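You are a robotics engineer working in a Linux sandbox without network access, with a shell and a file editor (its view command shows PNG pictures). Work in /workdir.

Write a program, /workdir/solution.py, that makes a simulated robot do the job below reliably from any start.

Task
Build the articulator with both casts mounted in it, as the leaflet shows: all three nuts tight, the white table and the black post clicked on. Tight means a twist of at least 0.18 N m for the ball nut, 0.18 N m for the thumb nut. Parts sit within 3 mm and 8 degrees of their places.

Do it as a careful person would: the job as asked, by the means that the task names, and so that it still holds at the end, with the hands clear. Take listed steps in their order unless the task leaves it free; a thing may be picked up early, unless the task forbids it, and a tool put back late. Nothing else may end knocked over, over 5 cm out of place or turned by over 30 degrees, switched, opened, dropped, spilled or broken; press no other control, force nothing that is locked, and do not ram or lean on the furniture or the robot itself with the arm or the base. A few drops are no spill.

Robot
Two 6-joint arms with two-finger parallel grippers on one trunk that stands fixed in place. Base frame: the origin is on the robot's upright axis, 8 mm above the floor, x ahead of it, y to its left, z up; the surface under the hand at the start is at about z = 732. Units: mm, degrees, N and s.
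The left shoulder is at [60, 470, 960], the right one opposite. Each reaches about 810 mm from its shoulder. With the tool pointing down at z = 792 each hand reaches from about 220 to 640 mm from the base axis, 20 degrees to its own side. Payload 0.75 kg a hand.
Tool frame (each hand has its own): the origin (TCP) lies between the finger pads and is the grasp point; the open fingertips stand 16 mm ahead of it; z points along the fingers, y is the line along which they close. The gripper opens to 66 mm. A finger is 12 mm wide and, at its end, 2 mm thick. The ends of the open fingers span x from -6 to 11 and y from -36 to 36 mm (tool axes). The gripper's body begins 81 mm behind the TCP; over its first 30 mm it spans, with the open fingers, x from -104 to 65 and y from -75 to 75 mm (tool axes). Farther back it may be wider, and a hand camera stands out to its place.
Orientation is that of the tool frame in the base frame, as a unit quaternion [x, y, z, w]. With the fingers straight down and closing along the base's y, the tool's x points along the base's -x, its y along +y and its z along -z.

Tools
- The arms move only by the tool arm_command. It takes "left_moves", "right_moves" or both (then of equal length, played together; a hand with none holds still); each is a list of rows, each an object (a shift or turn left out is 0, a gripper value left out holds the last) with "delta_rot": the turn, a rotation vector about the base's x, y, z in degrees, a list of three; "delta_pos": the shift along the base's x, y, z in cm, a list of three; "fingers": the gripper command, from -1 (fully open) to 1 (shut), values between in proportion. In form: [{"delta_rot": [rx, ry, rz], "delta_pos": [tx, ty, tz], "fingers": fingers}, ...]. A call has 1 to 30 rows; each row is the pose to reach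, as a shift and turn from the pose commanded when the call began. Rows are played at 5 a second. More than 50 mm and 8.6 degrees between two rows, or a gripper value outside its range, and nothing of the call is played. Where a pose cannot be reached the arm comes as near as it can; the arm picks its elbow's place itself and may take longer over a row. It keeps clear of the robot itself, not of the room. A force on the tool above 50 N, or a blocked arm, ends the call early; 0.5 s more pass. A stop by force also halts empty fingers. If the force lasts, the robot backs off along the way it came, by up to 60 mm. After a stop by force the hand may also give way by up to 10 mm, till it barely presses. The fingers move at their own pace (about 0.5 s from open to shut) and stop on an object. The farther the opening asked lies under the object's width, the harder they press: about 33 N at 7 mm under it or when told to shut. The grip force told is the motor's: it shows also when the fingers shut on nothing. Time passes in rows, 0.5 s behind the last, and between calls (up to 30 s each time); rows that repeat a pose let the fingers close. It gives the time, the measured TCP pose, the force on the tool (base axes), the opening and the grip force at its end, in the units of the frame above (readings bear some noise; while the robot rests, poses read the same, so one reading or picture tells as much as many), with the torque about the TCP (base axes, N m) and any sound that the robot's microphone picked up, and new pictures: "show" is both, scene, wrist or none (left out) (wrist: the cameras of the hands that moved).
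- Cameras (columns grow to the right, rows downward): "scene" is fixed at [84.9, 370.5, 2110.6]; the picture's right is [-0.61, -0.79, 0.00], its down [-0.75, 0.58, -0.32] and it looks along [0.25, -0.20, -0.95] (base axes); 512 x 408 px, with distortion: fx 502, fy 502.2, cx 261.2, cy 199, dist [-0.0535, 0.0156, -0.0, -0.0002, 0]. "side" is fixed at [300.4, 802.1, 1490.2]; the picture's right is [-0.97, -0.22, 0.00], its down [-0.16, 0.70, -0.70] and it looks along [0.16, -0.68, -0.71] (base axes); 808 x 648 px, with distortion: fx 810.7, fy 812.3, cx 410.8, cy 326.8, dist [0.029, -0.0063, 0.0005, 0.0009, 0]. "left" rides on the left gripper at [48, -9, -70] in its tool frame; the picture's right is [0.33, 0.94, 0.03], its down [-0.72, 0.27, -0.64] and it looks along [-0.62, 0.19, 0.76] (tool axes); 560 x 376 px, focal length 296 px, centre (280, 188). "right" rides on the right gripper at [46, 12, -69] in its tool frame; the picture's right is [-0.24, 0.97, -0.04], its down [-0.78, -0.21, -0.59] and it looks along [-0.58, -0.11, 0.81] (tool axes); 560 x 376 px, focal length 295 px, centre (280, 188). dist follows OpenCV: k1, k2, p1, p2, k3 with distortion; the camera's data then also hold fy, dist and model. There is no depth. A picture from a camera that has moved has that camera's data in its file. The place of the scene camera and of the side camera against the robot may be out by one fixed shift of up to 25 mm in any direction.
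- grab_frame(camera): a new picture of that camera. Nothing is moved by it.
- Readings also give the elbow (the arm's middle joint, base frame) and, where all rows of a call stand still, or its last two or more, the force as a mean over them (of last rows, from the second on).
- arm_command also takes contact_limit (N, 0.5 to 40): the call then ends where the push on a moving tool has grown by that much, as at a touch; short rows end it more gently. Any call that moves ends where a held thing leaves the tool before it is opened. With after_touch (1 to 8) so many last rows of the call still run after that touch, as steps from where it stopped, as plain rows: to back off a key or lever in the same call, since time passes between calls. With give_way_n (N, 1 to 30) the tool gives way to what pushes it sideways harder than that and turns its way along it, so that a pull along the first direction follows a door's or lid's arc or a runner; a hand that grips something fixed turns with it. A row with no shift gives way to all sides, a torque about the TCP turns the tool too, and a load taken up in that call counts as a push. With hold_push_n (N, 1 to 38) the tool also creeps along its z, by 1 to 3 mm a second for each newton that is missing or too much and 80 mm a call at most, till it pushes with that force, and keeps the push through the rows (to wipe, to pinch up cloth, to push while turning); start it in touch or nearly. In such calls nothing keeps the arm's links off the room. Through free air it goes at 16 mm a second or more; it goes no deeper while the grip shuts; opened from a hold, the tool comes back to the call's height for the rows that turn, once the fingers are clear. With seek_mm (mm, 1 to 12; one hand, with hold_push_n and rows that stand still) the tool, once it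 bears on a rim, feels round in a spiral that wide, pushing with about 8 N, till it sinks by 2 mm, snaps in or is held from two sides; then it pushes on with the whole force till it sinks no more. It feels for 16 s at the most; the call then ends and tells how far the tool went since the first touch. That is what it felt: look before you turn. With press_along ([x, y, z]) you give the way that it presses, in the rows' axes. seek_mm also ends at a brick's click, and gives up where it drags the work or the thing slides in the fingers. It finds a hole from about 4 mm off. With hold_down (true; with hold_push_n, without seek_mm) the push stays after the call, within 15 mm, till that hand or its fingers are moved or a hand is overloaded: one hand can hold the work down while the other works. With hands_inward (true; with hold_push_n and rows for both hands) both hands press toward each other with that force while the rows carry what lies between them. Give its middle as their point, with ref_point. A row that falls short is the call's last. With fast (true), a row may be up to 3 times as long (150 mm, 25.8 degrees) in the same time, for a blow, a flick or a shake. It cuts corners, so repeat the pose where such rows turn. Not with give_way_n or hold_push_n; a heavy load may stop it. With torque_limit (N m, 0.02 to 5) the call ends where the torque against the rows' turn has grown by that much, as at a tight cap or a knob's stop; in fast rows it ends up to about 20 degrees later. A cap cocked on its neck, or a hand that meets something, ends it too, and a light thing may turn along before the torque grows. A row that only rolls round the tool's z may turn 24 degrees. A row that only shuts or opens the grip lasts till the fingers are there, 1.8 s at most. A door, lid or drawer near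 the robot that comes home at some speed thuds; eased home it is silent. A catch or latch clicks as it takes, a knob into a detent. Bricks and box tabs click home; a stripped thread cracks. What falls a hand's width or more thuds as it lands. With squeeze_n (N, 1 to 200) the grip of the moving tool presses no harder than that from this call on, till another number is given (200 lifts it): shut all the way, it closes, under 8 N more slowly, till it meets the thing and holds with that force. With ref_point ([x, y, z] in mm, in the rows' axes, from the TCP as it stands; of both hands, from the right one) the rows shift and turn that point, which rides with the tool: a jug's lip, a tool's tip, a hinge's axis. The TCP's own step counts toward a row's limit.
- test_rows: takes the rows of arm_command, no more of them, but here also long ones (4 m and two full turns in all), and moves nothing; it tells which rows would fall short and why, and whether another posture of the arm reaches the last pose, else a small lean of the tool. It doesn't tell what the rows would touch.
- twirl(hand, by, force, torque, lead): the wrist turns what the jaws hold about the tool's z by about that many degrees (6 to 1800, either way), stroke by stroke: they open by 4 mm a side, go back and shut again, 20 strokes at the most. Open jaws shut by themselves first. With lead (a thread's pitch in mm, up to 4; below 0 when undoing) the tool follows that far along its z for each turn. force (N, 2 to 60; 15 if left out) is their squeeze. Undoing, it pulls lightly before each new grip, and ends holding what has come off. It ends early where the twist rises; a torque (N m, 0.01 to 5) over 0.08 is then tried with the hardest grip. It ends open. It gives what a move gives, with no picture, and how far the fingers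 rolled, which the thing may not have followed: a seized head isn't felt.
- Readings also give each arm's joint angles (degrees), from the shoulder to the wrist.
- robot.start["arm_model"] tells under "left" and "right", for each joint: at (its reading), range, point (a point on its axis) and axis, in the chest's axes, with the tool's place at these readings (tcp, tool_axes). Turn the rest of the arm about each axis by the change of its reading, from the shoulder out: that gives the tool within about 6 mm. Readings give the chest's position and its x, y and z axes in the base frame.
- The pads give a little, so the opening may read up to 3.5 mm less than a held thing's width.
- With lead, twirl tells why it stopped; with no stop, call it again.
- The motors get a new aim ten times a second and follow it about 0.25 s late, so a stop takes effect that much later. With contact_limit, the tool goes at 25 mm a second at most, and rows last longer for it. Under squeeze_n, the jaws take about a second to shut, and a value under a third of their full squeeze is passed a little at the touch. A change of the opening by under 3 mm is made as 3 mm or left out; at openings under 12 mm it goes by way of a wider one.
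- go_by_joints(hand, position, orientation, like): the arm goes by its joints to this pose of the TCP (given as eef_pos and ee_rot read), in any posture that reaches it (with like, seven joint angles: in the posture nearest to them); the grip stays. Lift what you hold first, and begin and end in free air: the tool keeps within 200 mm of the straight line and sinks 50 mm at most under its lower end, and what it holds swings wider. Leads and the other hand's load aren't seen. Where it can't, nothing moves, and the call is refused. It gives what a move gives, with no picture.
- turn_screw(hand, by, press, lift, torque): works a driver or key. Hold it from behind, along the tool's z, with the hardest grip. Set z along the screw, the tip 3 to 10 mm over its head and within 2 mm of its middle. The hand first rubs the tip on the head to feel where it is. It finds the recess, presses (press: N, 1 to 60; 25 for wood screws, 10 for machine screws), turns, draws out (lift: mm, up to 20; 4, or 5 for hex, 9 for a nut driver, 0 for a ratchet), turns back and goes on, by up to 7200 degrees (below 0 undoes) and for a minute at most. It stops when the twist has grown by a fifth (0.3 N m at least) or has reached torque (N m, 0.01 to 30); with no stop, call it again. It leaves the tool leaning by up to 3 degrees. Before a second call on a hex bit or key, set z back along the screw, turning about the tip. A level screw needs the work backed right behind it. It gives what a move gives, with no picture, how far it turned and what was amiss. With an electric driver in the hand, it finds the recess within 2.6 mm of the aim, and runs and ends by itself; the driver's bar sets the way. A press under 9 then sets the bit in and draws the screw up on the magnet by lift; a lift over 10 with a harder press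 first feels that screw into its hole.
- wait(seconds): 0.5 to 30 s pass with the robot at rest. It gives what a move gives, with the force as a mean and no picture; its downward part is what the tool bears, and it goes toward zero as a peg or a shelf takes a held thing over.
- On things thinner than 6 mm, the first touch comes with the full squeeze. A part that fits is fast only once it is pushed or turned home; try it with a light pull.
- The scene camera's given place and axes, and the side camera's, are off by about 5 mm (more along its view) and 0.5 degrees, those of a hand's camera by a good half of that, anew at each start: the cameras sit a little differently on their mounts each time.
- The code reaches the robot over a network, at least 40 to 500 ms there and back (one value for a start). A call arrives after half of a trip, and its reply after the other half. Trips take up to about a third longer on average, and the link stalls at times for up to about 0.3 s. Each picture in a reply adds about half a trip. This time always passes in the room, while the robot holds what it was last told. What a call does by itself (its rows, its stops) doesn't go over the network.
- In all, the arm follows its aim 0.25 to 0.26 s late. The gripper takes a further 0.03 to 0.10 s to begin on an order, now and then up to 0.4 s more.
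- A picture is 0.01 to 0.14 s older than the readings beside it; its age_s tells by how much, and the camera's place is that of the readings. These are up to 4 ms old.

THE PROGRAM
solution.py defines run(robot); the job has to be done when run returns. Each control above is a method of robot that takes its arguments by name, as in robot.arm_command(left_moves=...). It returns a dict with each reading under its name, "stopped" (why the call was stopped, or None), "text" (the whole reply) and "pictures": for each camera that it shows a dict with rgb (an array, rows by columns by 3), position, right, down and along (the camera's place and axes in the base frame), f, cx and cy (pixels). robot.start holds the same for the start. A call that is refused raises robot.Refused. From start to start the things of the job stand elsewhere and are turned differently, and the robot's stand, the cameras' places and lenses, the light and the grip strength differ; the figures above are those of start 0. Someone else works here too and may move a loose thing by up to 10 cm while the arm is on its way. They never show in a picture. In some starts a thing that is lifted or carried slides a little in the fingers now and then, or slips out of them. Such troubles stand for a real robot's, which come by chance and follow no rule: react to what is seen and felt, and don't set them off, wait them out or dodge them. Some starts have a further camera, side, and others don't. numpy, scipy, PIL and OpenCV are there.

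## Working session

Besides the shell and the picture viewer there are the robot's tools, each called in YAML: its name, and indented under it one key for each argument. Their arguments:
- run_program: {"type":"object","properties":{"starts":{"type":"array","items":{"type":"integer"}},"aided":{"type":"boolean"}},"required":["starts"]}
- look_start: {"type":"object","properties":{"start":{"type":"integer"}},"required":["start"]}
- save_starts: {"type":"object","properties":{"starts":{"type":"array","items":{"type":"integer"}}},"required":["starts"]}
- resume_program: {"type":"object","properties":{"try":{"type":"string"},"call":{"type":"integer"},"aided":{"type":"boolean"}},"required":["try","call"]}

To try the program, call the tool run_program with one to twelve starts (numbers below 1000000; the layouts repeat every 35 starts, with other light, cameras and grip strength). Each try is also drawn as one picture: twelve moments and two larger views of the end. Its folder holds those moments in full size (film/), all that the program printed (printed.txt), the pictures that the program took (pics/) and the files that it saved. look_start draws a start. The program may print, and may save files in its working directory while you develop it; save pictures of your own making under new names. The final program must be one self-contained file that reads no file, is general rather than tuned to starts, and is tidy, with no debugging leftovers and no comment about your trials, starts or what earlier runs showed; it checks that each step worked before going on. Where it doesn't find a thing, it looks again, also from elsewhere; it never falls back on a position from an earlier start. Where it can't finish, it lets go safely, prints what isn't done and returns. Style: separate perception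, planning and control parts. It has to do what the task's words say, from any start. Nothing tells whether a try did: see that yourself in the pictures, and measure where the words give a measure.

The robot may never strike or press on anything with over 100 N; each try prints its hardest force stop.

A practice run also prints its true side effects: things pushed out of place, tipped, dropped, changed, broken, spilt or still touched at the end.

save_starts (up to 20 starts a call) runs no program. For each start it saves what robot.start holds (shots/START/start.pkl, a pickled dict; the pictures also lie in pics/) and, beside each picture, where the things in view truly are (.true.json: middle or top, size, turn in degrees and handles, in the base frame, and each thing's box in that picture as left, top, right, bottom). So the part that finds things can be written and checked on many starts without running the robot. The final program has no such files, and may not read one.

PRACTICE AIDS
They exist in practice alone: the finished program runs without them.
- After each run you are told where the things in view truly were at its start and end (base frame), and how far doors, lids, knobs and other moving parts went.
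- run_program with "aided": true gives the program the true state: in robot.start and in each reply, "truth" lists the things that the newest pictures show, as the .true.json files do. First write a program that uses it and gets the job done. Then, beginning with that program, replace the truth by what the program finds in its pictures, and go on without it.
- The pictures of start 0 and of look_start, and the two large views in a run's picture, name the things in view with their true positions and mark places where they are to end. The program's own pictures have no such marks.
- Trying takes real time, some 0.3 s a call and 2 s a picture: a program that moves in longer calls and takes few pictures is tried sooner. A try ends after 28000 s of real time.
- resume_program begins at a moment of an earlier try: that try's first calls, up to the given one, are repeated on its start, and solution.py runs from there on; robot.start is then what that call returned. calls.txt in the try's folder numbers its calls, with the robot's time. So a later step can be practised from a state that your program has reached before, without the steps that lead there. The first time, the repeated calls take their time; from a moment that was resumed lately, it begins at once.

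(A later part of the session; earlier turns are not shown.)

run_program:
  starts: [162,163,164,165,166,167,168,169]
  aided: true

```text
start 162: the program ran to its end; ended at 1879 s after 640 calls; force stops 0; side effects: none; picture: runs/049_start162/film.png
truly, at the start (base frame, mm): articulator frame middle [494.0, -5.0, 786.0], turned -20.0 degrees; column middle [321.0, 428.0, 769.0], turned 7.0 degrees; column middle [282.0, 193.0, 779.0], turned 114.0 degrees; cross bar middle [549.0, 277.0, 757.0], turned -83.0 degrees; black mounting plate middle [454.0, -206.0, 744.0], turned -104.0 degrees; yellow mounted cast middle [308.0, 0.0, 755.0], turned -61.0 degrees; wax bite middle [395.0, -370.0, 757.0], turned 82.0 degrees; blue mounted cast middle [589.0, -142.0, 757.0], turned -166.0 degrees; red mounting plate middle [366.0, -199.0, 750.0], turned -94.0 degrees; upper arm middle [441.0, 287.0, 762.0], turned -89.0 degrees; incisal pin middle [319.0, 212.0, 801.0], turned -79.0 degrees; ball nut middle [274.0, 424.0, 749.0], turned -118.0 degrees; ball nut middle [400.0, 147.0, 749.0], turned -52.0 degrees; pin table middle [381.0, 446.0, 743.0], turned 14.0 degrees; thumb nut middle [494.0, 170.0, 743.0], turned 64.0 degrees; prop post middle [579.0, 168.0, 743.0], turned -61.0 degrees
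truly, at the end (base frame, mm): articulator frame middle [342.0, 71.0, 786.0], turned 28.0 degrees; column middle [362.0, 145.0, 784.0], turned 38.0 degrees; column middle [268.0, 95.0, 784.0], turned 161.0 degrees; cross bar middle [315.0, 120.0, 822.0], turned -152.0 degrees; black mounting plate middle [340.0, 73.0, 759.0], turned 28.0 degrees; yellow mounted cast middle [341.0, 73.0, 780.0], turned 28.0 degrees; wax bite middle [340.0, 73.0, 799.0], turned 28.0 degrees; blue mounted cast middle [340.0, 72.0, 821.0], turned 27.0 degrees; red mounting plate middle [340.0, 72.0, 851.0], turned -152.0 degrees; upper arm middle [340.0, 72.0, 857.0], turned 28.0 degrees; incisal pin middle [366.0, 24.0, 820.0], turned 166.0 degrees; ball nut middle [362.0, 145.0, 840.0], turned -21.0 degrees; ball nut middle [268.0, 95.0, 840.0], turned -125.0 degrees; pin table middle [366.0, 25.0, 759.0], turned 75.0 degrees; thumb nut middle [340.0, 72.0, 863.0], turned -126.0 degrees; prop post middle [315.0, 119.0, 874.0], turned -61.0 degrees
The articulator is built.

start 163: the program ran to its end; ended at 1647 s after 562 calls; force stops 0; side effects: none; picture: runs/049_start163/film.png
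truly, at the start (base frame, mm): articulator frame middle [445.0, -31.0, 800.0], turned -70.0 degrees; column middle [354.0, 79.0, 783.0], turned -146.0 degrees; column middle [350.0, 223.0, 793.0], turned 39.0 degrees; cross bar middle [582.0, 232.0, 770.0], turned -88.0 degrees; black mounting plate middle [370.0, -135.0, 757.0], turned 177.0 degrees; yellow mounted cast middle [421.0, -409.0, 768.0], turned 28.0 degrees; wax bite middle [424.0, -244.0, 769.0], turned -121.0 degrees; blue mounted cast middle [496.0, -136.0, 771.0], turned 15.0 degrees; red mounting plate middle [596.0, -299.0, 764.0], turned 9.0 degrees; upper arm middle [455.0, 188.0, 776.0], turned 69.0 degrees; incisal pin middle [359.0, 177.0, 815.0], turned -80.0 degrees; ball nut middle [307.0, 40.0, 763.0], turned -19.0 degrees; ball nut middle [482.0, 111.0, 763.0], turned -177.0 degrees; pin table middle [312.0, -68.0, 756.0], turned 130.0 degrees; thumb nut middle [430.0, 317.0, 757.0], turned -4.0 degrees; prop post middle [575.0, 87.0, 756.0], turned 82.0 degrees
truly, at the end (base frame, mm): articulator frame middle [395.0, -30.0, 800.0], turned 14.0 degrees; column middle [329.0, 12.0, 798.0], turned 94.0 degrees; column middle [434.0, 39.0, 798.0], turned -68.0 degrees; cross bar middle [380.0, 25.0, 837.0], turned -166.0 degrees; black mounting plate middle [395.0, -27.0, 773.0], turned 14.0 degrees; yellow mounted cast middle [395.0, -28.0, 794.0], turned 14.0 degrees; wax bite middle [394.0, -28.0, 813.0], turned 13.0 degrees; blue mounted cast middle [394.0, -28.0, 836.0], turned 12.0 degrees; red mounting plate middle [394.0, -28.0, 866.0], turned 12.0 degrees; upper arm middle [394.0, -27.0, 872.0], turned 14.0 degrees; incisal pin middle [408.0, -82.0, 835.0], turned 0.0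 degrees; ball nut middle [329.0, 12.0, 855.0], turned -9.0 degrees; ball nut middle [433.0, 39.0, 855.0], turned 106.0 degrees; pin table middle [408.0, -81.0, 772.0], turned 22.0 degrees; thumb nut middle [394.0, -28.0, 878.0], turned 65.0 degrees; prop post middle [381.0, 25.0, 889.0], turned -3.0 degrees
Setback: the right arm was stopped: stopped in row 6 (right hand): the arm was blocked; the commanded pose is now the measured one.
The articulator is built.

start 164: the program ran to its end; ended at 2439 s after 991 calls; force stops 0; side effects: none; picture: runs/049_start164/film.png
truly, at the start (base frame, mm): articulator frame middle [380.0, -108.0, 784.0], turned 167.0 degrees; column middle [303.0, 329.0, 767.0], turned -178.0 degrees; column middle [556.0, 276.0, 767.0], turned -137.0 degrees; cross bar middle [561.0, 136.0, 755.0], turned 101.0 degrees; black mounting plate middle [296.0, -301.0, 742.0], turned -143.0 degrees; yellow mounted cast middle [412.0, -311.0, 752.0], turned -155.0 degrees; wax bite middle [321.0, -383.0, 756.0], turned 14.0 degrees; blue mounted cast middle [492.0, -422.0, 755.0], turned -57.0 degrees; red mounting plate middle [491.0, -202.0, 748.0], turned -26.0 degrees; upper arm middle [460.0, 148.0, 761.0], turned -80.0 degrees; incisal pin middle [343.0, 70.0, 798.0], turned -92.0 degrees; ball nut middle [323.0, 112.0, 757.0], turned 122.0 degrees; ball nut middle [276.0, 290.0, 747.0], turned 9.0 degrees; pin table middle [660.0, 205.0, 741.0], turned -171.0 degrees; thumb nut middle [551.0, 28.0, 741.0], turned 89.0 degrees; prop post middle [272.0, 119.0, 741.0], turned 159.0 degrees
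truly, at the end (base frame, mm): articulator frame middle [300.0, -24.0, 784.0], turned 95.0 degrees; column middle [248.0, -81.0, 782.0], turned -110.0 degrees; column middle [241.0, 24.0, 782.0], turned -37.0 degrees; cross bar middle [244.0, -29.0, 819.0], turned 94.0 degrees; black mounting plate middle [298.0, -24.0, 757.0], turned -86.0 degrees; yellow mounted cast middle [298.0, -25.0, 777.0], turned 93.0 degrees; wax bite middle [298.0, -25.0, 797.0], turned 93.0 degrees; blue mounted cast middle [298.0, -25.0, 818.0], turned 93.0 degrees; red mounting plate middle [298.0, -25.0, 848.0], turned -88.0 degrees; upper arm middle [298.0, -25.0, 853.0], turned 94.0 degrees; incisal pin middle [353.0, -21.0, 817.0], turned -173.0 degrees; ball nut middle [249.0, -81.0, 837.0], turned 24.0 degrees; ball nut middle [240.0, 24.0, 837.0], turned 112.0 degrees; pin table middle [351.0, -20.0, 756.0], turned 140.0 degrees; thumb nut middle [298.0, -25.0, 860.0], turned -174.0 degrees; prop post middle [245.0, -29.0, 871.0], turned -129.0 degrees
Setback: the ball nut does not get tight.
Setback: the white table does not sit right.
Setback: the incisal pin has been moved.
Setback: the incisal pin has been moved.
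The articulator is built.

start 165: the program ran to its end; ended at 1834 s after 695 calls; force stops 0; side effects: none; picture: runs/049_start165/film.png
truly, at the start (base frame, mm): articulator frame middle [419.0, -143.0, 795.0], turned -106.0 degrees; column middle [289.0, -88.0, 778.0], turned 165.0 degrees; column middle [453.0, 288.0, 778.0], turned -128.0 degrees; cross bar middle [605.0, 40.0, 767.0], turned 53.0 degrees; black mounting plate middle [346.0, -397.0, 754.0], turned 104.0 degrees; yellow mounted cast middle [274.0, -352.0, 764.0], turned 178.0 degrees; wax bite middle [380.0, -305.0, 766.0], turned -143.0 degrees; blue mounted cast middle [551.0, -168.0, 767.0], turned -57.0 degrees; red mounting plate middle [288.0, -236.0, 760.0], turned 22.0 degrees; upper arm middle [517.0, 71.0, 772.0], turned 143.0 degrees; incisal pin middle [384.0, 32.0, 809.0], turned -106.0 degrees; ball nut middle [543.0, 175.0, 759.0], turned 107.0 degrees; ball nut middle [294.0, -130.0, 759.0], turned 77.0 degrees; pin table middle [382.0, 202.0, 762.0], turned 105.0 degrees; thumb nut middle [309.0, -38.0, 753.0], turned 95.0 degrees; prop post middle [593.0, -43.0, 753.0], turned 180.0 degrees
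truly, at the end (base frame, mm): articulator frame middle [395.0, -123.0, 795.0], turned -146.0 degrees; column middle [468.0, -140.0, 793.0], turned 146.0 degrees; column middle [382.0, -197.0, 793.0], turned -37.0 degrees; cross bar middle [425.0, -169.0, 830.0], turned 34.0 degrees; black mounting plate middle [396.0, -125.0, 769.0], turned -148.0 degrees; yellow mounted cast middle [396.0, -125.0, 789.0], turned -147.0 degrees; wax bite middle [396.0, -125.0, 807.0], turned -147.0 degrees; blue mounted cast middle [396.0, -125.0, 829.0], turned -148.0 degrees; red mounting plate middle [396.0, -125.0, 858.0], turned 30.0 degrees; upper arm middle [397.0, -125.0, 863.0], turned -147.0 degrees; incisal pin middle [367.0, -81.0, 828.0], turned 4.0 degrees; ball nut middle [382.0, -198.0, 847.0], turned -42.0 degrees; ball nut middle [469.0, -140.0, 847.0], turned 112.0 degrees; pin table middle [367.0, -81.0, 768.0], turned -163.0 degrees; thumb nut middle [396.0, -125.0, 870.0], turned -61.0 degrees; prop post middle [425.0, -169.0, 881.0], turned -102.0 degrees
Setback: the fingers did not close on the cross bar.
Setback: the cross bar has been moved.
Setback: the right arm was stopped: stopped in row 7 (right hand): the held thing left the tool; the commanded pose is now the measured one.
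The articulator is built.

start 166: the program ran to its end; ended at 1762 s after 604 calls; force stops 0; side effects: none; picture: runs/049_start166/film.png
truly, at the start (base frame, mm): articulator frame middle [478.0, -26.0, 799.0], turned 6.0 degrees; column middle [316.0, 230.0, 791.0], turned -62.0 degrees; column middle [291.0, 14.0, 781.0], turned -102.0 degrees; cross bar middle [577.0, 195.0, 769.0], turned -96.0 degrees; black mounting plate middle [375.0, -360.0, 756.0], turned -66.0 degrees; yellow mounted cast middle [526.0, -183.0, 767.0], turned -62.0 degrees; wax bite middle [392.0, -180.0, 768.0], turned -79.0 degrees; blue mounted cast middle [303.0, -52.0, 770.0], turned 173.0 degrees; red mounting plate middle [244.0, -313.0, 762.0], turned 112.0 degrees; upper arm middle [472.0, 201.0, 774.0], turned 93.0 degrees; incisal pin middle [353.0, 161.0, 814.0], turned 9.0 degrees; ball nut middle [324.0, 56.0, 761.0], turned -168.0 degrees; ball nut middle [337.0, 386.0, 761.0], turned -82.0 degrees; pin table middle [506.0, 92.0, 755.0], turned 129.0 degrees; thumb nut middle [298.0, -142.0, 755.0], turned -67.0 degrees; prop post middle [253.0, 45.0, 755.0], turned 100.0 degrees
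truly, at the end (base frame, mm): articulator frame middle [422.0, -56.0, 799.0], turned 103.0 degrees; column middle [353.0, -17.0, 797.0], turned 10.0 degrees; column middle [379.0, -123.0, 797.0], turned 104.0 degrees; cross bar middle [366.0, -70.0, 836.0], turned -77.0 degrees; black mounting plate middle [420.0, -57.0, 772.0], turned 103.0 degrees; yellow mounted cast middle [420.0, -57.0, 792.0], turned 103.0 degrees; wax bite middle [420.0, -57.0, 812.0], turned 102.0 degrees; blue mounted cast middle [421.0, -57.0, 835.0], turned 101.0 degrees; red mounting plate middle [421.0, -57.0, 865.0], turned -79.0 degrees; upper arm middle [420.0, -57.0, 871.0], turned 103.0 degrees; incisal pin middle [475.0, -44.0, 834.0], turned 118.0 degrees; ball nut middle [379.0, -123.0, 854.0], turned -68.0 degrees; ball nut middle [353.0, -17.0, 854.0], turned -80.0 degrees; pin table middle [474.0, -44.0, 771.0], turned 111.0 degrees; thumb nut middle [421.0, -57.0, 878.0], turned -28.0 degrees; prop post middle [367.0, -70.0, 889.0], turned 150.0 degrees
Setback: the right arm was stopped: stopped in row 4 (right hand): the held thing left the tool; the commanded pose is now the measured one.
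The articulator is built.

start 167: the program ran to its end; ended at 1842 s after 711 calls; force stops 0; side effects: none; picture: runs/049_start167/film.png
truly, at the start (base frame, mm): articulator frame middle [483.0, -135.0, 782.0], turned 28.0 degrees; column middle [422.0, 40.0, 765.0], turned -135.0 degrees; column middle [262.0, 69.0, 765.0], turned 57.0 degrees; cross bar middle [554.0, 141.0, 755.0], turned 99.0 degrees; black mounting plate middle [350.0, -243.0, 741.0], turned 41.0 degrees; yellow mounted cast middle [544.0, -16.0, 752.0], turned -141.0 degrees; wax bite middle [482.0, -324.0, 754.0], turned -95.0 degrees; blue mounted cast middle [480.0, -456.0, 754.0], turned -26.0 degrees; red mounting plate middle [595.0, -206.0, 747.0], turned -15.0 degrees; upper arm middle [443.0, 169.0, 760.0], turned -84.0 degrees; incisal pin middle [361.0, 51.0, 796.0], turned 98.0 degrees; ball nut middle [327.0, 61.0, 756.0], turned 57.0 degrees; ball nut middle [495.0, 44.0, 747.0], turned -109.0 degrees; pin table middle [315.0, 142.0, 750.0], turned -123.0 degrees; thumb nut middle [313.0, -16.0, 741.0], turned -149.0 degrees; prop post middle [226.0, 235.0, 740.0], turned -103.0 degrees
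truly, at the end (base frame, mm): articulator frame middle [415.0, -98.0, 782.0], turned 154.0 degrees; column middle [437.0, -169.0, 780.0], turned 66.0 degrees; column middle [346.0, -124.0, 780.0], turned -135.0 degrees; cross bar middle [392.0, -146.0, 817.0], turned 154.0 degrees; black mounting plate middle [414.0, -100.0, 756.0], turned 154.0 degrees; yellow mounted cast middle [414.0, -99.0, 776.0], turned 153.0 degrees; wax bite middle [415.0, -100.0, 794.0], turned 152.0 degrees; blue mounted cast middle [415.0, -99.0, 816.0], turned 152.0 degrees; red mounting plate middle [415.0, -99.0, 844.0], turned 151.0 degrees; upper arm middle [415.0, -99.0, 850.0], turned 154.0 degrees; incisal pin middle [438.0, -52.0, 815.0], turned 139.0 degrees; ball nut middle [346.0, -124.0, 834.0], turned 143.0 degrees; ball nut middle [438.0, -169.0, 834.0], turned 1.0 degrees; pin table middle [437.0, -52.0, 755.0], turned -59.0 degrees; thumb nut middle [415.0, -99.0, 856.0], turned -171.0 degrees; prop post middle [392.0, -146.0, 867.0], turned 155.0 degrees
Setback: the black plate has been moved.
The articulator is built.

start 168: the program ran to its end; ended at 1942 s after 659 calls; force stops 0; side effects: none; picture: runs/049_start168/film.png
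truly, at the start (base frame, mm): articulator frame middle [366.0, -22.0, 789.0], turned -176.0 degrees; column middle [529.0, 101.0, 772.0], turned -159.0 degrees; column middle [231.0, 207.0, 772.0], turned 16.0 degrees; cross bar middle [563.0, 212.0, 759.0], turned -98.0 degrees; black mounting plate middle [428.0, -342.0, 747.0], turned 173.0 degrees; yellow mounted cast middle [336.0, -226.0, 758.0], turned -68.0 degrees; wax bite middle [532.0, -218.0, 759.0], turned 77.0 degrees; blue mounted cast middle [687.0, -303.0, 760.0], turned -152.0 degrees; red mounting plate middle [557.0, -101.0, 753.0], turned -43.0 degrees; upper arm middle [456.0, 226.0, 765.0], turned -98.0 degrees; incisal pin middle [356.0, 110.0, 803.0], turned -80.0 degrees; ball nut middle [334.0, 181.0, 762.0], turned -164.0 degrees; ball nut middle [468.0, 133.0, 752.0], turned 176.0 degrees; pin table middle [303.0, 105.0, 756.0], turned -134.0 degrees; thumb nut middle [355.0, 323.0, 747.0], turned -173.0 degrees; prop post middle [403.0, -139.0, 746.0], turned -122.0 degrees
truly, at the end (base frame, mm): articulator frame middle [311.0, -14.0, 789.0], turned -1.0 degrees; column middle [364.0, 41.0, 787.0], turned 64.0 degrees; column middle [259.0, 42.0, 787.0], turned 95.0 degrees; cross bar middle [311.0, 41.0, 825.0], turned -1.0 degrees; black mounting plate middle [311.0, -12.0, 762.0], turned 179.0 degrees; yellow mounted cast middle [311.0, -12.0, 783.0], turned -2.0 degrees; wax bite middle [311.0, -12.0, 802.0], turned -3.0 degrees; blue mounted cast middle [311.0, -12.0, 824.0], turned -3.0 degrees; red mounting plate middle [311.0, -13.0, 853.0], turned -3.0 degrees; upper arm middle [311.0, -12.0, 859.0], turned -1.0 degrees; incisal pin middle [310.0, -66.0, 823.0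], turned -149.0 degrees; ball nut middle [259.0, 43.0, 843.0], turned 107.0 degrees; ball nut middle [365.0, 41.0, 843.0], turned -95.0 degrees; pin table middle [310.0, -66.0, 762.0], turned -18.0 degrees; thumb nut middle [311.0, -13.0, 866.0], turned 7.0 degrees; prop post middle [311.0, 41.0, 876.0], turned -146.0 degrees
Setback: the white table has been moved.
Setback: the fingers did not close on the wax bite.
Setback: the incisal pin has been moved.
The articulator is built.

start 169: the program ran to its end; ended at 1748 s after 627 calls; force stops 0; side effects: none; picture: runs/049_start169/film.png
truly, at the start (base frame, mm): articulator frame middle [376.0, -70.0, 781.0], turned -2.0 degrees; column middle [592.0, 274.0, 764.0], turned -44.0 degrees; column middle [571.0, 37.0, 764.0], turned 46.0 degrees; cross bar middle [529.0, 182.0, 754.0], turned 55.0 degrees; black mounting plate middle [511.0, -85.0, 740.0], turned -65.0 degrees; yellow mounted cast middle [479.0, -150.0, 750.0], turned 68.0 degrees; wax bite middle [292.0, -314.0, 752.0], turned -95.0 degrees; blue mounted cast middle [245.0, -197.0, 753.0], turned 14.0 degrees; red mounting plate middle [413.0, -426.0, 746.0], turned -112.0 degrees; upper arm middle [405.0, 174.0, 760.0], turned -8.0 degrees; incisal pin middle [318.0, 148.0, 795.0], turned -107.0 degrees; ball nut middle [400.0, 76.0, 745.0], turned -178.0 degrees; ball nut middle [386.0, 391.0, 745.0], turned 73.0 degrees; pin table middle [231.0, -92.0, 739.0], turned 169.0 degrees; thumb nut middle [368.0, -208.0, 740.0], turned -133.0 degrees; prop post middle [661.0, 199.0, 739.0], turned -30.0 degrees
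truly, at the end (base frame, mm): articulator frame middle [308.0, -9.0, 781.0], turned 44.0 degrees; column middle [307.0, 66.0, 779.0], turned -133.0 degrees; column middle [234.0, -6.0, 779.0], turned -68.0 degrees; cross bar middle [271.0, 29.0, 816.0], turned 44.0 degrees; black mounting plate middle [307.0, -8.0, 755.0], turned 43.0 degrees; yellow mounted cast middle [307.0, -9.0, 775.0], turned 42.0 degrees; wax bite middle [307.0, -9.0, 793.0], turned 41.0 degrees; blue mounted cast middle [307.0, -9.0, 815.0], turned 41.0 degrees; red mounting plate middle [307.0, -9.0, 843.0], turned -138.0 degrees; upper arm middle [307.0, -9.0, 849.0], turned 44.0 degrees; incisal pin middle [343.0, -47.0, 814.0], turned -93.0 degrees; ball nut middle [233.0, -6.0, 833.0], turned -23.0 degrees; ball nut middle [307.0, 65.0, 833.0], turned 121.0 degrees; pin table middle [343.0, -46.0, 754.0], turned 139.0 degrees; thumb nut middle [307.0, -9.0, 856.0], turned 93.0 degrees; prop post middle [271.0, 29.0, 866.0], turned -39.0 degrees
Setback: the left arm was stopped: stopped in row 5 (left hand): the held thing left the tool; the commanded pose is now the measured one.
Setback: the white table has been moved.
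Setback: the right arm was stopped: stopped in row 6 (right hand): the held thing left the tool; the commanded pose is now the measured one.
The articulator is built.
```

```bash
cd /workdir; ls; ls runs | tail -12; df -h . | tail -1; for s in 163 164 165 168 169 166; do echo == $s; grep -n -E "TROUBLE|ERROR" runs/049_start$s/log.txt | cut -c1-220; done
```

```text
build.sh
dev
lg
pics
runs
shots
solution.py
src
start0
view
045_start153
046_start153
047_start153
048_start153
049_start162
049_start163
049_start164
049_start165
049_start166
049_start167
049_start168
049_start169
/dev/vda        252G   32G   50G  39% /
== 163
14:  41  TROUBLE the right arm was stopped: stopped in row 6 (right hand): the arm was blocked; the commanded pose is now the measured one
== 164
218: 365  TROUBLE the ball nut does not get tight
416: 633 TROUBLE the white table does not sit right
705: 946  TROUBLE the incisal pin has been moved
713: 962  TROUBLE the incisal pin has been moved
== 165
73: 103  TROUBLE the fingers did not close on the cross bar
81: 120  TROUBLE the cross bar has been moved
127: 180   TROUBLE the right arm was stopped: stopped in row 7 (right hand): the held thing left the tool; the commanded pose is now the measured one
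== 168
237: 337  TROUBLE the white table has been moved
298: 400  TROUBLE the fingers did not close on the wax bite
491: 632  TROUBLE the incisal pin has been moved
== 169
73: 102   TROUBLE the left arm was stopped: stopped in row 5 (left hand): the held thing left the tool; the commanded pose is now the measured one
246: 345  TROUBLE the white table has been moved
281: 373  TROUBLE the right arm was stopped: stopped in row 6 (right hand): the held thing left the tool; the commanded pose is now the measured one
== 166
94: 126   TROUBLE the right arm was stopped: stopped in row 4 (right hand): the held thing left the tool; the commanded pose is now the measured one
```

```bash
cd /workdir; cat src/9_skills.py
```

```text
class Worker:
    """Looks, grips, sets down, presses and screws with the two arms."""

    # x, y, z, yaw and lean of the left tool for a look over its half of the bench
    SURVEY = ((240, 40, 1010, -30, -15), (360, 160, 1060, 90, -30), (440, 120, 1060, 60, -30),
              (480, 280, 1060, 90, -30), (480, 320, 1010, 30, -30), (520, 280, 1010, -90, -15),
              (520, 320, 1010, -60, -15), (520, 360, 1060, -90, -30), (240, 400, 1010, -90, -30),
              (320, 400, 1060, 0, -30))
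    PARKING = (300, 480, 1010, 0, 0)
    NEAR, FAR = (190, 230, 280, 340, 410), (290, 350, 420)  # distances to look from
    CLICK_FORCES = (12, 22, 30, 36)
    PECKS = ((0, 0), (0, 0), (2, 0), (-2, 0), (0, 1.5), (0, -1.5))  # where a part is tried, along the tool's x and y
    BRACE_FORCE = 20
    TIGHT = 0.31  # N m as the wrist reads it, with its friction of up to 0.07

    def __init__(self, robot):
        self.world = World(robot.start)
        self.belief, self.frame = self.world.belief, self.world.part(FRAME)
        self.finder, self.planner, self.snagged = Finder(self.world), None, None
        self.arms = {side: Arm(robot, hand) for side, hand in self.world.hands.items()}
        for side, arm in self.arms.items():
            arm.partner = self.arms[OTHER[side]]

    # ---- Moving about ----

    @staticmethod
    def posture(arm, x, y, z, yaw, lean):
        mirror = np.sign(SHOULDER[arm.side][1])
        return pose(pointing_down(mirror * yaw, lean), (x, mirror * y, z))

    def park(self, arm, solids=()):
        goal = self.posture(arm, *self.PARKING)
        if np.linalg.norm(arm.miss(goal, FINGERTIP)) > 50:
            path = self.planner.flight(arm.side, arm.tool, goal, solids) if self.planner else [arm.joints_for(goal)]
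            arm.follow(path)

    def fly(self, arm, goal, opening=None, solids=()):
        """Takes a hand through the air. The other one makes room, unless it is among the solids to avoid."""
        if not solids:
            self.park(arm.partner)
        arm.follow(self.planner.flight(arm.side, arm.tool, goal, solids), rest=3, opening=opening, show="wrist")

    # ---- Looking ----

    def tour(self, aside=0):
        """Shots of the whole bench."""
        shots = []
        for side, order in (("left", 1), ("right", -1)):
            arm = self.arms[side]
            if self.world.load(side):
                continue
            self.park(arm.partner)
            if self.planner:
                self.park(arm)
            for x, y, z, yaw, lean in self.SURVEY[::order]:
                goal = self.posture(arm, x - abs(aside), y, z, yaw + aside, lean)
                arm.follow([arm.joints_for(goal)], rest=3, show="wrist")
                shots.append(arm.shot())
        return shots

    def survey(self):
        """Calibrates the hands, finds the parts and maps the bench. A part or two may be left for a closer search."""
        shots = [arm.shot() for arm in self.arms.values()]
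        for aside in (0, 20, -20):
            shots += self.tour(aside)
            if not aside:
                for shot in shots:
                    self.world.see_fingers(shot)
                self.finder.learn_bench_colour(shots)
            self.finder.find_kit(shots)
            missing = [part.kind for part in self.world.kit if not part.known]
            if len(missing) < 3 and not {FRAME, STAND} & set(missing):
                self.finder.bench = BenchMap(self.finder, shots)
                self.planner = Planner(self.world, self.finder.bench)
                return
        raise Trouble("not found: " + ", ".join(kind.name for kind in missing))

    def glances(self, spot, distances):
        """Shots of a spot (bench axes) from three sides."""
        shots = []
        for side, tool in self.planner.viewpoints(spot + self.world.bench_height * UP, distances):
            self.fly(self.arms[side], tool, FULL_OPENING)
            shots.append(self.arms[side].shot())
        return shots

    def inspect(self, part, spot):
        """Looks closely for a part at a spot. Returns the evidence that it is there."""
        shots = self.glances(spot, self.NEAR)
        part.lose()
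        return self.finder.find_tumbled(part, shots, spot) if shots else 0.0

    def hunt(self, part, shots, area):
        """Follows up what the shots show of a lost part in an area. Tells whether it is found."""
        if part is self.frame:
            return self.finder.find_frame(shots, area) > 0
        best = 0.0, None
        for spot in self.finder.suspects(part.kind, shots, area):
            best = max(best, (self.inspect(part, spot), part.local), key=lambda find: find[0])
            if best[0] > 0.45:
                return True
        if best[0]:
            self.belief.restart(part, self.world.bench, best[1], spread(1.0, 1.5))
        return best[0] > 0

    def search(self, part):
        """Finds a part anew: first around where it was last, then all over the bench."""
        part.lose()
        spot = part.place()[:3, 3] * (1, 1, 0)
        shots = self.glances(spot, self.FAR) if spot[0] > WORK_AREA[0, 0] else []
        if shots and self.hunt(part, shots, np.clip(spot[:2] + [[-170], [170]], *WORK_AREA)):
            return
        if not self.hunt(part, shots + self.tour(self.world.random.uniform(-15, 15)), WORK_AREA):
            raise Trouble(f"the {part.kind.name} is nowhere to be seen")

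    def take_stock(self):
        """Looks closely at which way round the post lies."""
        post = self.world.part(POST)
        if post.known:
            self.inspect(post, carry(post.local, post.shape.centre))

    def find_lost_parts(self):
        for part in self.world.kit:
            if not part.known:
                self.search(part)

    def look(self, arm, part):
        if part is self.world.load(arm.side):
            deviations, about = self.world.leeway(part)
            self.belief.loosen(part, 0.08 * deviations, about)
        return self.world.watch(arm.shot(), part)

    def look_at_work(self, arm):
        """Follows the frame, the parts on it and the part in the hand. Tells whether the work is still there."""
        if self.world.load(arm.side):
            self.look(arm, self.world.load(arm.side))
        return self.look(arm, self.frame) >= 0

    def follow_work(self, arm):
        if not self.look_at_work(arm):
            raise Trouble("the frame is out of sight")

    # ---- Taking and putting ----

    def pick(self, arm, part, grasp):
        """Takes a part and lifts it clear."""
        def goal(back=0.0):
            return part.place() @ grasp.tool @ shift(z=-back)

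        def approach():
            self.fly(arm, goal(55), grasp.opening)
            if self.look(arm, part) < 0 and not found_anew:
                return False
            if self.world.correct_turn([arm.shot()], part):
                raise Trouble(f"the {part.kind.name} is turned otherwise than it seemed")
            arm.move(goal(18), 12, show="wrist")
            return self.look(arm, part) >= 0 or found_anew

        planned, found_anew = goal(), False
        while not approach():
            self.search(part)
            if not close(planned, goal(), 8, 12):
                raise Trouble(f"the {part.kind.name} has been moved")
            found_anew = True
        arm.settle(goal(18), FINGERTIP, (grasp.opening - grasp.width) / 6, 3)
        arm.move(goal(), 5)
        arm.settle(goal(), FINGERTIP, 0.8, 3)
        self.close_on(arm, part, grasp)
        if part is self.frame:
            arm.move(shift(z=3) @ self.planner.drag(arm.side, part.place()) @ arm.tool, 5, free=False)
        arm.lift(max(HOLDS[part.kind].lift, self.planner.way_out(part) + 8), HOLDS[part.kind].pace)
        self.look(arm, part)

    def close_on(self, arm, part, grasp):
        if not arm.grip(0, squeeze_n=HOLDS[part.kind].squeeze) or not -6 < arm.opening - grasp.width < 5:
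            raise Trouble(f"the fingers did not close on the {part.kind.name}")
        self.belief.hand_over(part, arm.hand.tool)
        pads = grasp.tool @ pose(None, FINGERTIP)
        self.belief.loosen(part, spread((0.6, 1.5, 0.3), (0.7, 0.7, 2.0)), pads)
        self.belief.assume(arm.hand.tool, part, invert(grasp.tool), spread((9, 0.4, 9), 30), pads)

    def lower(self, arm, place, entry, look, allowance=np.inf):
        """Lowers the part in a hand to a place, which is asked for anew after each look. Tells if it got down."""
        part = self.world.load(arm.side)

        def goal(height):
            return shift(z=height) @ place() @ invert(part.local)

        def sink(height):
            arm.move(goal(height - 2.5), 3 if height > entry - 25 else 7, free=False)
            if height:
                self.look(arm, part)
            miss = arm.miss(goal(height), part.local[:3, 3])
            return arm.clicked or miss[2] < allowance and np.linalg.norm(miss[:2]) < allowance + 3

        arm.move(goal(entry + 7), 10, show="wrist")
        look(arm)
        arm.settle(goal(entry + 3), part.local[:3, 3], 0.5)
        for height in sorted({max(entry - 9, 0), 0}, reverse=True):
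            down = sink(height)
            if not down and part.kind is not PIN:
                arm.wiggle(goal(height), part.local[:3, 3])
                down = sink(height)
            if not down:
                arm.move(shift(z=goal(entry + 4)[2, 3] - arm.tool[2, 3]) @ arm.tool, 6, free=False)
                return False
        return True

    def let_go(self, arm, parent):
        """Opens the hand and draws it back. If the part has clung to a finger before, that is first stripped off it."""
        part, width = self.world.load(arm.side), arm.opening
        held, opening = part.local, min(width + 12, FULL_OPENING)
        arm.relax()
        self.belief.hand_over(part, parent)
        if part.clingy:
            arm.grip(width + 4)
            arm.move(shift(z=-4) @ arm.tool, 2, free=False)
        arm.grip(opening, squeeze_n=200)
        slowly = arm.line(arm.tool @ shift(z=-24), 6)
        arm.follow(slowly + [arm.joints_for(arm.tool @ shift(z=-back)) for back in (38, 55)], show="wrist")
        fit = self.world.match(arm.shot(), part, spread(1.0, 1.5))
        if fit and fit.quality > 0.45:
            return
        arm.grip(0, squeeze_n=HOLDS[part.kind].squeeze)
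        if abs(arm.opening - width) < 3:
            part.clingy = True
            self.belief.restart(part, arm.hand.tool, held, spread(1.0, 2.0))
            raise Trouble(f"the {part.kind.name} clings to a finger")
        arm.grip(opening, squeeze_n=200)

    def put_down(self, arm, place=None):
        """Stands or lays the part in a hand on the bench, at the given place if it can go there as it is held."""
        part = self.world.load(arm.side)
        for _ in range(3):
            if place is None or not self.planner.fits(arm.side, place):
                place = self.planner.put_away(arm.side)
            if place is None:
                raise Trouble(f"there is no room to put the {part.kind.name} down")
            self.fly(arm, shift(z=35) @ place @ invert(part.local))
            self.look(arm, part)
            if self.planner.fits(arm.side, place):
                break
        self.lower(arm, lambda: place, 3, lambda _: self.look(arm, part))
        self.let_go(arm, self.world.bench)
        deviations, about = self.world.leeway(part)
        self.belief.restart(part, self.world.bench, invert(self.world.bench.place()) @ place, 0.3 * deviations, about)
        if self.look(arm, part) <= 0 or not upright(place):
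            self.search(part)

    def hover(self, arm, goal):
        """Takes a hand to a pose high over the work, and makes sure that the work is still below."""
        for _ in range(3):
            self.fly(arm, goal())
            if self.look_at_work(arm):
                return
            before = self.frame.place()
            self.search(self.frame)
            if not close(before, self.frame.place(), 15, 10):
                raise Trouble("the frame has been moved")
        raise Trouble("the frame does not show clearly")

    def insert(self, arm, seat, step):
        """Puts the part in a hand on its seat, and pushes it home if it has to click."""
        part = self.world.load(arm.side)
        self.hover(arm, lambda: shift(z=step.entry + 35) @ seat() @ invert(part.local))
        if not self.planner.fits(arm.side, seat()):
            raise Trouble(f"the {part.kind.name} cannot be put in as it is held")
        try:
            self.peck(arm, seat, step)
            if step.fastening:
                arm.push_home(part.local[:3, 3], self.CLICK_FORCES[:-1])
        except Trouble:
            if not arm.clicked:
                raise
        part.clicked_on = arm.clicked and step.fastening == "click"
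        self.leave_on(arm, seat())

    def peck(self, arm, seat, step):
        """Lowers the part in a hand till it goes in, a little aside each further time."""
        for attempt, aside in enumerate(self.PECKS):
            aside = shift(*arm.tool[:2, :2] @ aside)
            allowance = min(2.2 + 0.5 * attempt, 3.7) + 2 * bool(step.fastening)
            if self.lower(arm, lambda: aside @ seat(), step.entry, self.follow_work, allowance):
                return
        raise Trouble(f"the {step.kind.name} does not go in")

    def leave_on(self, arm, seat):
        part = self.world.load(arm.side)
        self.let_go(arm, self.frame)
        self.belief.restart(part, self.frame, invert(self.frame.place()) @ seat, spread(0.5, (0.5, 0.5, 1.2)))

    # ---- Pressing and screwing ----

    def poke(self, part):
        """Pushes a part that stands on its stud home with the fingertips. Returns the arm that did."""
        top = carry(self.world.sized(part.place()), part.shape.height * UP)
        _, side, tool = self.planner.poke(SHOULDER, top, Obstacles(self.planner.bench, self.planner.layout(part)), 4.0)
        if not side:
            raise Trouble(f"no hand can push the {part.kind.name} home")
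        arm = self.arms[side]
        try:
            self.touch(arm, invert(self.frame.place()) @ tool)
            arm.push_home(FINGERTIP, self.CLICK_FORCES)
        finally:
            part.clicked_on = arm.clicked
        arm.withdraw()
        return arm

    def touch(self, arm, tool, solids=()):
        """Sets the shut fingertips on the work. The tool's pose is given in the frame's axes."""
        self.fly(arm, self.frame.place() @ tool @ shift(z=-60), 0, solids)
        self.follow_work(arm)
        arm.move(shift(z=5) @ self.frame.place() @ tool, 12, show="wrist")
        self.look_at_work(arm)
        arm.settle(shift(z=4) @ self.frame.place() @ tool, FINGERTIP, 0.8, 3)
        arm.move(shift(z=-3) @ self.frame.place() @ tool, 3, free=False)

    def screw(self, arm, nut, seat, step):
        """Runs a nut down its thread and tightens it. For a ball nut the other hand holds the frame down."""
        helper = arm.partner if step.kind is BALL_NUT else None
        self.hover(arm, lambda: arm.upright_at(seat()[:3, 3] + (step.entry + 32) * UP, -STROKE))
        sweep = self.planner.sweep(arm.side, seat())
        try:
            if helper:
                tool = self.planner.brace(arm.side, self.frame.place(), seat(), self.planner.layout(nut))[2]
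                if tool is None:
                    raise Trouble("no hand can hold the frame")
                self.touch(helper, invert(self.frame.place()) @ tool, sweep)
                helper.press(self.BRACE_FORCE)
            if self.world.load(arm.side):
                self.start_nut(arm, helper, nut, lambda: shift(z=step.entry - 1) @ seat())
            self.run_down(arm, helper, nut, seat, step)
        finally:
            if helper:
                helper.withdraw()
                self.park(helper, sweep)

    def start_nut(self, arm, helper, nut, landing):
        """Sets the nut in a hand on its thread and gives it a turn. If it has not caught, it is turned back first."""
        def make_sure(_):
            self.follow_work(arm)
            if angle_between(nut.local[:3, 2], -UP) > 4:
                raise Trouble(f"the {nut.kind.name} sits askew in the fingers")

        make_sure(arm)
        turn = pose(rot_z(heading((invert(landing()) @ nut.place())[:3, 0])))
        for attempt, aside in enumerate(self.PECKS):
            aside = shift(*0.6 * arm.tool[:2, :2] @ aside)
            if self.lower(arm, lambda: aside @ landing() @ turn, 1, make_sure, 1.3 + 0.5 * attempt):
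                arm.spin(arm.joints, np.arange(8, STROKE - arm.joints[5], 8), 4, nut.local[:3, 3], torque_limit=0.15)
                height = nut.place()[2, 3] - landing()[2, 3]
                if height < 0 or (arm.tug() if helper else height < 1):
                    return
                arm.spin(arm.joints, -np.arange(8, STROKE + 7 + arm.joints[5], 8), -2, nut.local[:3, 3])
                arm.move(shift(z=6) @ arm.tool, 3, free=False)
        raise Trouble(f"the {nut.kind.name} does not catch its thread")

    def run_down(self, arm, helper, nut, seat, step):
        """Turns a nut that is on its thread stroke by stroke till it is tight, and lets go of it."""
        height, twists = nut.place()[2, 3] - seat()[2, 3], []
        try:
            for _ in range(int(step.entry) + 7):
                height = self.regrip(arm, nut, seat, height)
                roll, push = arm.joints[5], 0 if helper else 4 if height > 2 else 8
                free = arm.spin(arm.joints, np.arange(8, STROKE - roll, 8), push, NUT_PAD, torque_limit=0.05)
                if not free or arm.twist > 0.18:
                    twists.append(self.tighten(arm, helper))
                height = max(0.0, height - THREAD_PITCH * (arm.joints[5] - roll) / 360)
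                if twists and twists[-1] > self.TIGHT or sum(twist > self.TIGHT - 0.09 for twist in twists) > 2:
                    return
            raise Trouble(f"the {nut.kind.name} does not get tight")
        finally:
            if self.world.load(arm.side):
                self.leave_on(arm, shift(z=height) @ seat())

    def regrip(self, arm, nut, seat, height):
        """Lets go of a nut, rolls back and takes it again. Returns its height over its seat."""
        hold = HOLDS[nut.kind]
        width = self.world.scale * hold.lines[0][0]
        local = invert(self.frame.place()) @ shift(z=height) @ seat()
        self.belief.restart(nut, self.frame, local, spread((0.5, 0.5, 0.6), 0.3))
        arm.relax()
        arm.grip(width + 11)
        arm.move(shift(z=8) @ arm.tool, 4, rest=0)
        arm.follow([arm.joints_for(arm.upright_at(nut.place()[:3, 3] + (hold.tips + 10) * UP, -STROKE))],
                   rest=3, fast=True, show="wrist")
        self.look_at_work(arm)
        if self.look(arm, nut) < -0.02:
            nut.lose()
            raise Trouble(f"the {nut.kind.name} has come off")
        goal = arm.upright_at(nut.place()[:3, 3] + max(hold.tips, 3.0 - height) * UP, -STROKE)
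        arm.move(goal, 4)
        arm.settle(goal, NUT_PAD, 0.6, 4)
        self.close_on(arm, nut, Grasp(invert(nut.place()) @ goal, width, 0))
        return nut.place()[2, 3] - seat()[2, 3]

    def tighten(self, arm, helper):
        """Turns on in small steps till the twist is high enough or the fingers slip. Returns the highest twist."""
        if helper:
            helper.press(self.BRACE_FORCE)
        start, opening, twist = arm.joints, arm.opening, 0.0
        for angle in np.arange(5, min(50, JOINT_STOPS[1, 5] - start[5]), 4):
            if twist > self.TIGHT or arm.opening < max(opening - 3, 15):
                break
            arm.spin(start, [angle] * 2, 0 if helper else 15, NUT_PAD)
            twist = max(twist, arm.twist)
        return twist

    # ---- After trouble ----

    def recover(self):
        """Frees the hands and raises them. What one holds is put away, or failing that, let down where it is."""
        for arm in self.arms.values():
            part = self.world.load(arm.side)
            if part and arm.opening > 4 and part is not self.snagged:
                self.snagged = part
                arm.move(shift(z=self.planner.way_out(part)) @ arm.tool, 6, free=False)
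                self.put_down(arm)
                continue
            if part:
                part.lose()
                if arm.opening > 4:
                    arm.descend(self.altitude(arm) + 8)
            if self.altitude(arm) < 160:
                arm.relax()
                arm.grip(min(arm.opening + 12, FULL_OPENING))
                arm.withdraw()
        self.snagged = None

    def altitude(self, arm):
        return carry(arm.tool, FINGERTIP)[2] - self.world.bench_height

    def clear_hands(self):
        self.recover()
        for arm in self.arms.values():
            self.park(arm)


# ======================================================================================
# The job
# ======================================================================================

class Job:
    ATTEMPTS, PATIENCE = 7, 30  # the most setbacks in one step and in all

    def __init__(self, robot):
        self.worker = Worker(robot)
        self.world, self.frame = self.worker.world, self.worker.frame
        self.mounted, self.site, self.attempt, self.setbacks = [], np.eye(4), 0, 0

    @property
    def steps_left(self):
        return STEPS[len(self.mounted):]

    def seat(self, step):
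        """Where a step's part has to go, lined up with the part that takes it."""
        seat = self.worker.planner.seat(step, self.frame.place())
        if step.guide is not FRAME:
            own = next(other for other in STEPS if other.kind is step.guide)
            guide = self.world.sized(self.world.part(step.guide).place())
            seat[:2, 3] = carry(guide, np.subtract(step.seat, own.seat))[:2]
        return seat

    def fetch(self, part, place, sides=SHOULDER, step=None):
        """Takes a part so that it can be put at a place, by way of the bench if need be. Returns that last leg."""
        worker = self.worker
        for _ in range(4):
            leg = worker.planner.next_leg(part, place, sides, step)[0]
            if not leg.side:
                break
            worker.pick(worker.arms[leg.side], part, leg.grasp)
            if leg.place is place:
                return leg
            worker.put_down(worker.arms[leg.side], leg.place @ leg.twin)
        raise Trouble(f"no hand can bring the {part.kind.name} to its place")

    def place_frame(self):
        """Moves the frame, unless the hands can build on it where it stands."""
        for _ in range(3):
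            if close(self.site, self.frame.place(), 12, 8):
                return
            site = self.worker.planner.site()
            self.site = self.frame.place() if site is None else site
            if site is not None:
                self.worker.put_down(self.worker.arms[self.fetch(self.frame, site).side], site)

    def prepare(self):
        """Brings the frame to where the hands can build on it, and clears away the parts that it would hem in."""
        self.worker.find_lost_parts()
        self.place_frame()
        for part, leg in self.worker.planner.clearings():
            self.worker.pick(self.worker.arms[leg.side], part, leg.grasp)
            self.worker.put_down(self.worker.arms[leg.side], leg.place @ leg.twin)

    def started(self, part, step):
        """Whether a part is on its seat already, or on the thread or the stud that leads there."""
        if not step.fastening:
            return self.in_place(part, step)
        x, y, z, _, tilt = self.misfit(part, step)
        return np.hypot(x, y) < 3 and abs(z) < step.entry + 2 and tilt < 20

    def mount(self, part, step):
        """Does one step of the leaflet, or what is left of it after a setback."""
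        worker, planner = self.worker, self.worker.planner
        started = self.started(part, step)
        if step.fastening == "screw":
            sides = planner.screwing_sides(step, self.frame.place(), planner.layout(part))
            if not sides:
                raise Trouble(f"no hand can turn the {part.kind.name} where the frame stands")
            side = min(sides, key=sides.get) if started else self.fetch(part, self.seat(step), sides, step).side
            arm = worker.arms[side]
            worker.screw(arm, part, lambda: self.seat(step), step)
            self.check(arm, part, step)
        elif not started:
            leg = self.fetch(part, self.seat(step), step=step)
            worker.insert(worker.arms[leg.side], lambda: self.seat(step) @ leg.twin, step)
            self.check(worker.arms[leg.side], part, step)
        elif not step.fastening and self.sits_right(part, step) is False:
            raise Trouble(f"the {part.kind.name} does not sit right")
        if step.fastening == "click" and not part.clicked_on:
            self.check(worker.poke(part), part, step)
            if not part.clicked_on:
                raise Trouble(f"the {part.kind.name} has not clicked")

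    def misfit(self, part, step):
        """How far a part's middle is from its place along the frame's axes, and by how much it is turned and tilted."""
        miss = invert(self.worker.planner.seat(step, self.frame.place())) @ part.place()
        centre, yaw = self.world.scale * part.shape.centre, heading(miss[:3, 0])
        return (*(carry(miss, centre) - rot_z(yaw * (part.kind.period < 360)) @ centre),
                wrap(yaw, part.kind.period) if part.kind.period else 0.0, angle_between(miss[:3, 2], UP))

    def in_place(self, part, step):
        x, y, z, yaw, tilt = self.misfit(part, step)
        return np.linalg.norm((x, y, 0 if step.fastening == "click" else z)) < 2.8 and np.hypot(yaw, tilt) < 6.5

    def sits_right(self, part, step, arm=None):
        """Whether a part is seen on its seat, from where an arm is or else from elsewhere. None if it does not show."""
        worker, before, evidence = self.worker, self.world.belief.snapshot(), 0.0
        views = worker.planner.viewpoints(part.place()[:3, 3], worker.NEAR)[:2]
        for side, tool in [(arm.side, None), *views] if arm else views:
            self.world.belief.restore(before)
            if tool is not None:
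                worker.fly(worker.arms[side], tool, FULL_OPENING)
            if not worker.look_at_work(worker.arms[side]):
                worker.search(self.frame)
                before = self.world.belief.snapshot()
            evidence = worker.look(worker.arms[side], part)
            if part.clicked_on or evidence > 0 and self.in_place(part, step):
                return True
        if evidence < -0.02:
            part.lose()
        return None if -0.02 <= evidence <= 0 else False

    def check(self, arm, part, step):
        if not self.sits_right(part, step, arm):
            raise Trouble(f"the {part.kind.name} does not sit right")

    def last_step_undone(self):
        last = STEPS[len(self.mounted) - 1]
        loose = bool(self.mounted) and not last.fastening and last.entry < 25
        return loose and self.sits_right(self.mounted[-1], last) is False

    def advance(self):
        """Does the next step of the leaflet. After a setback, it first makes sure of where things are."""
        if not self.frame.known:
            self.worker.search(self.frame)
        if self.attempt and not self.mounted:
            self.prepare()
        step = self.steps_left[0]
        loose = [part for part in self.world.kit if part.kind is step.kind and part not in self.mounted]
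        part = nearest(loose, self.seat(step))
        if not part.known or self.attempt in (2, 4) and part.parent is not self.frame:
            self.worker.search(part)
            if self.started(part, step):
                self.world.belief.hand_over(part, self.frame)
        if self.attempt and part.parent is not self.frame and self.last_step_undone():
            self.mounted.pop()
        else:
            self.mount(part, step)
            self.mounted.append(part)

    def persist(self, action):
        """Tries an action till it comes off, and brings the hands to order after each failure."""
        failures = []
        for attempt in range(self.ATTEMPTS):
            self.attempt = attempt
            try:
                if self.worker.planner:
                    self.worker.planner.setbacks = failures
                if attempt:
                    self.worker.recover()
                return action()
            except (Trouble, ValueError, cv2.error) as trouble:  # the last two come of a picture that cannot be fitted
                print(f"Setback: {trouble}.")
                failures += [arm.tool for arm in self.worker.arms.values()]
                self.setbacks += 1
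        raise Trouble("too many setbacks in one step")

    def build(self):
        if not self.worker.planner:
            self.persist(self.worker.survey)
            self.persist(self.worker.take_stock)
            self.persist(self.prepare)
        while self.steps_left:
            if self.setbacks > self.PATIENCE:
                raise Trouble("too many setbacks")
            self.persist(self.advance)


def run(robot):
    job = Job(robot)
    try:
        job.build()
        print("The articulator is built.")
    except Trouble as trouble:
        print(f"Giving up: {trouble}. Not done: {', '.join(step.kind.name for step in job.steps_left)}.")
    try:
        job.persist(job.worker.clear_hands)
    except Trouble:
        print("Not done: the hands are not clear.")
```

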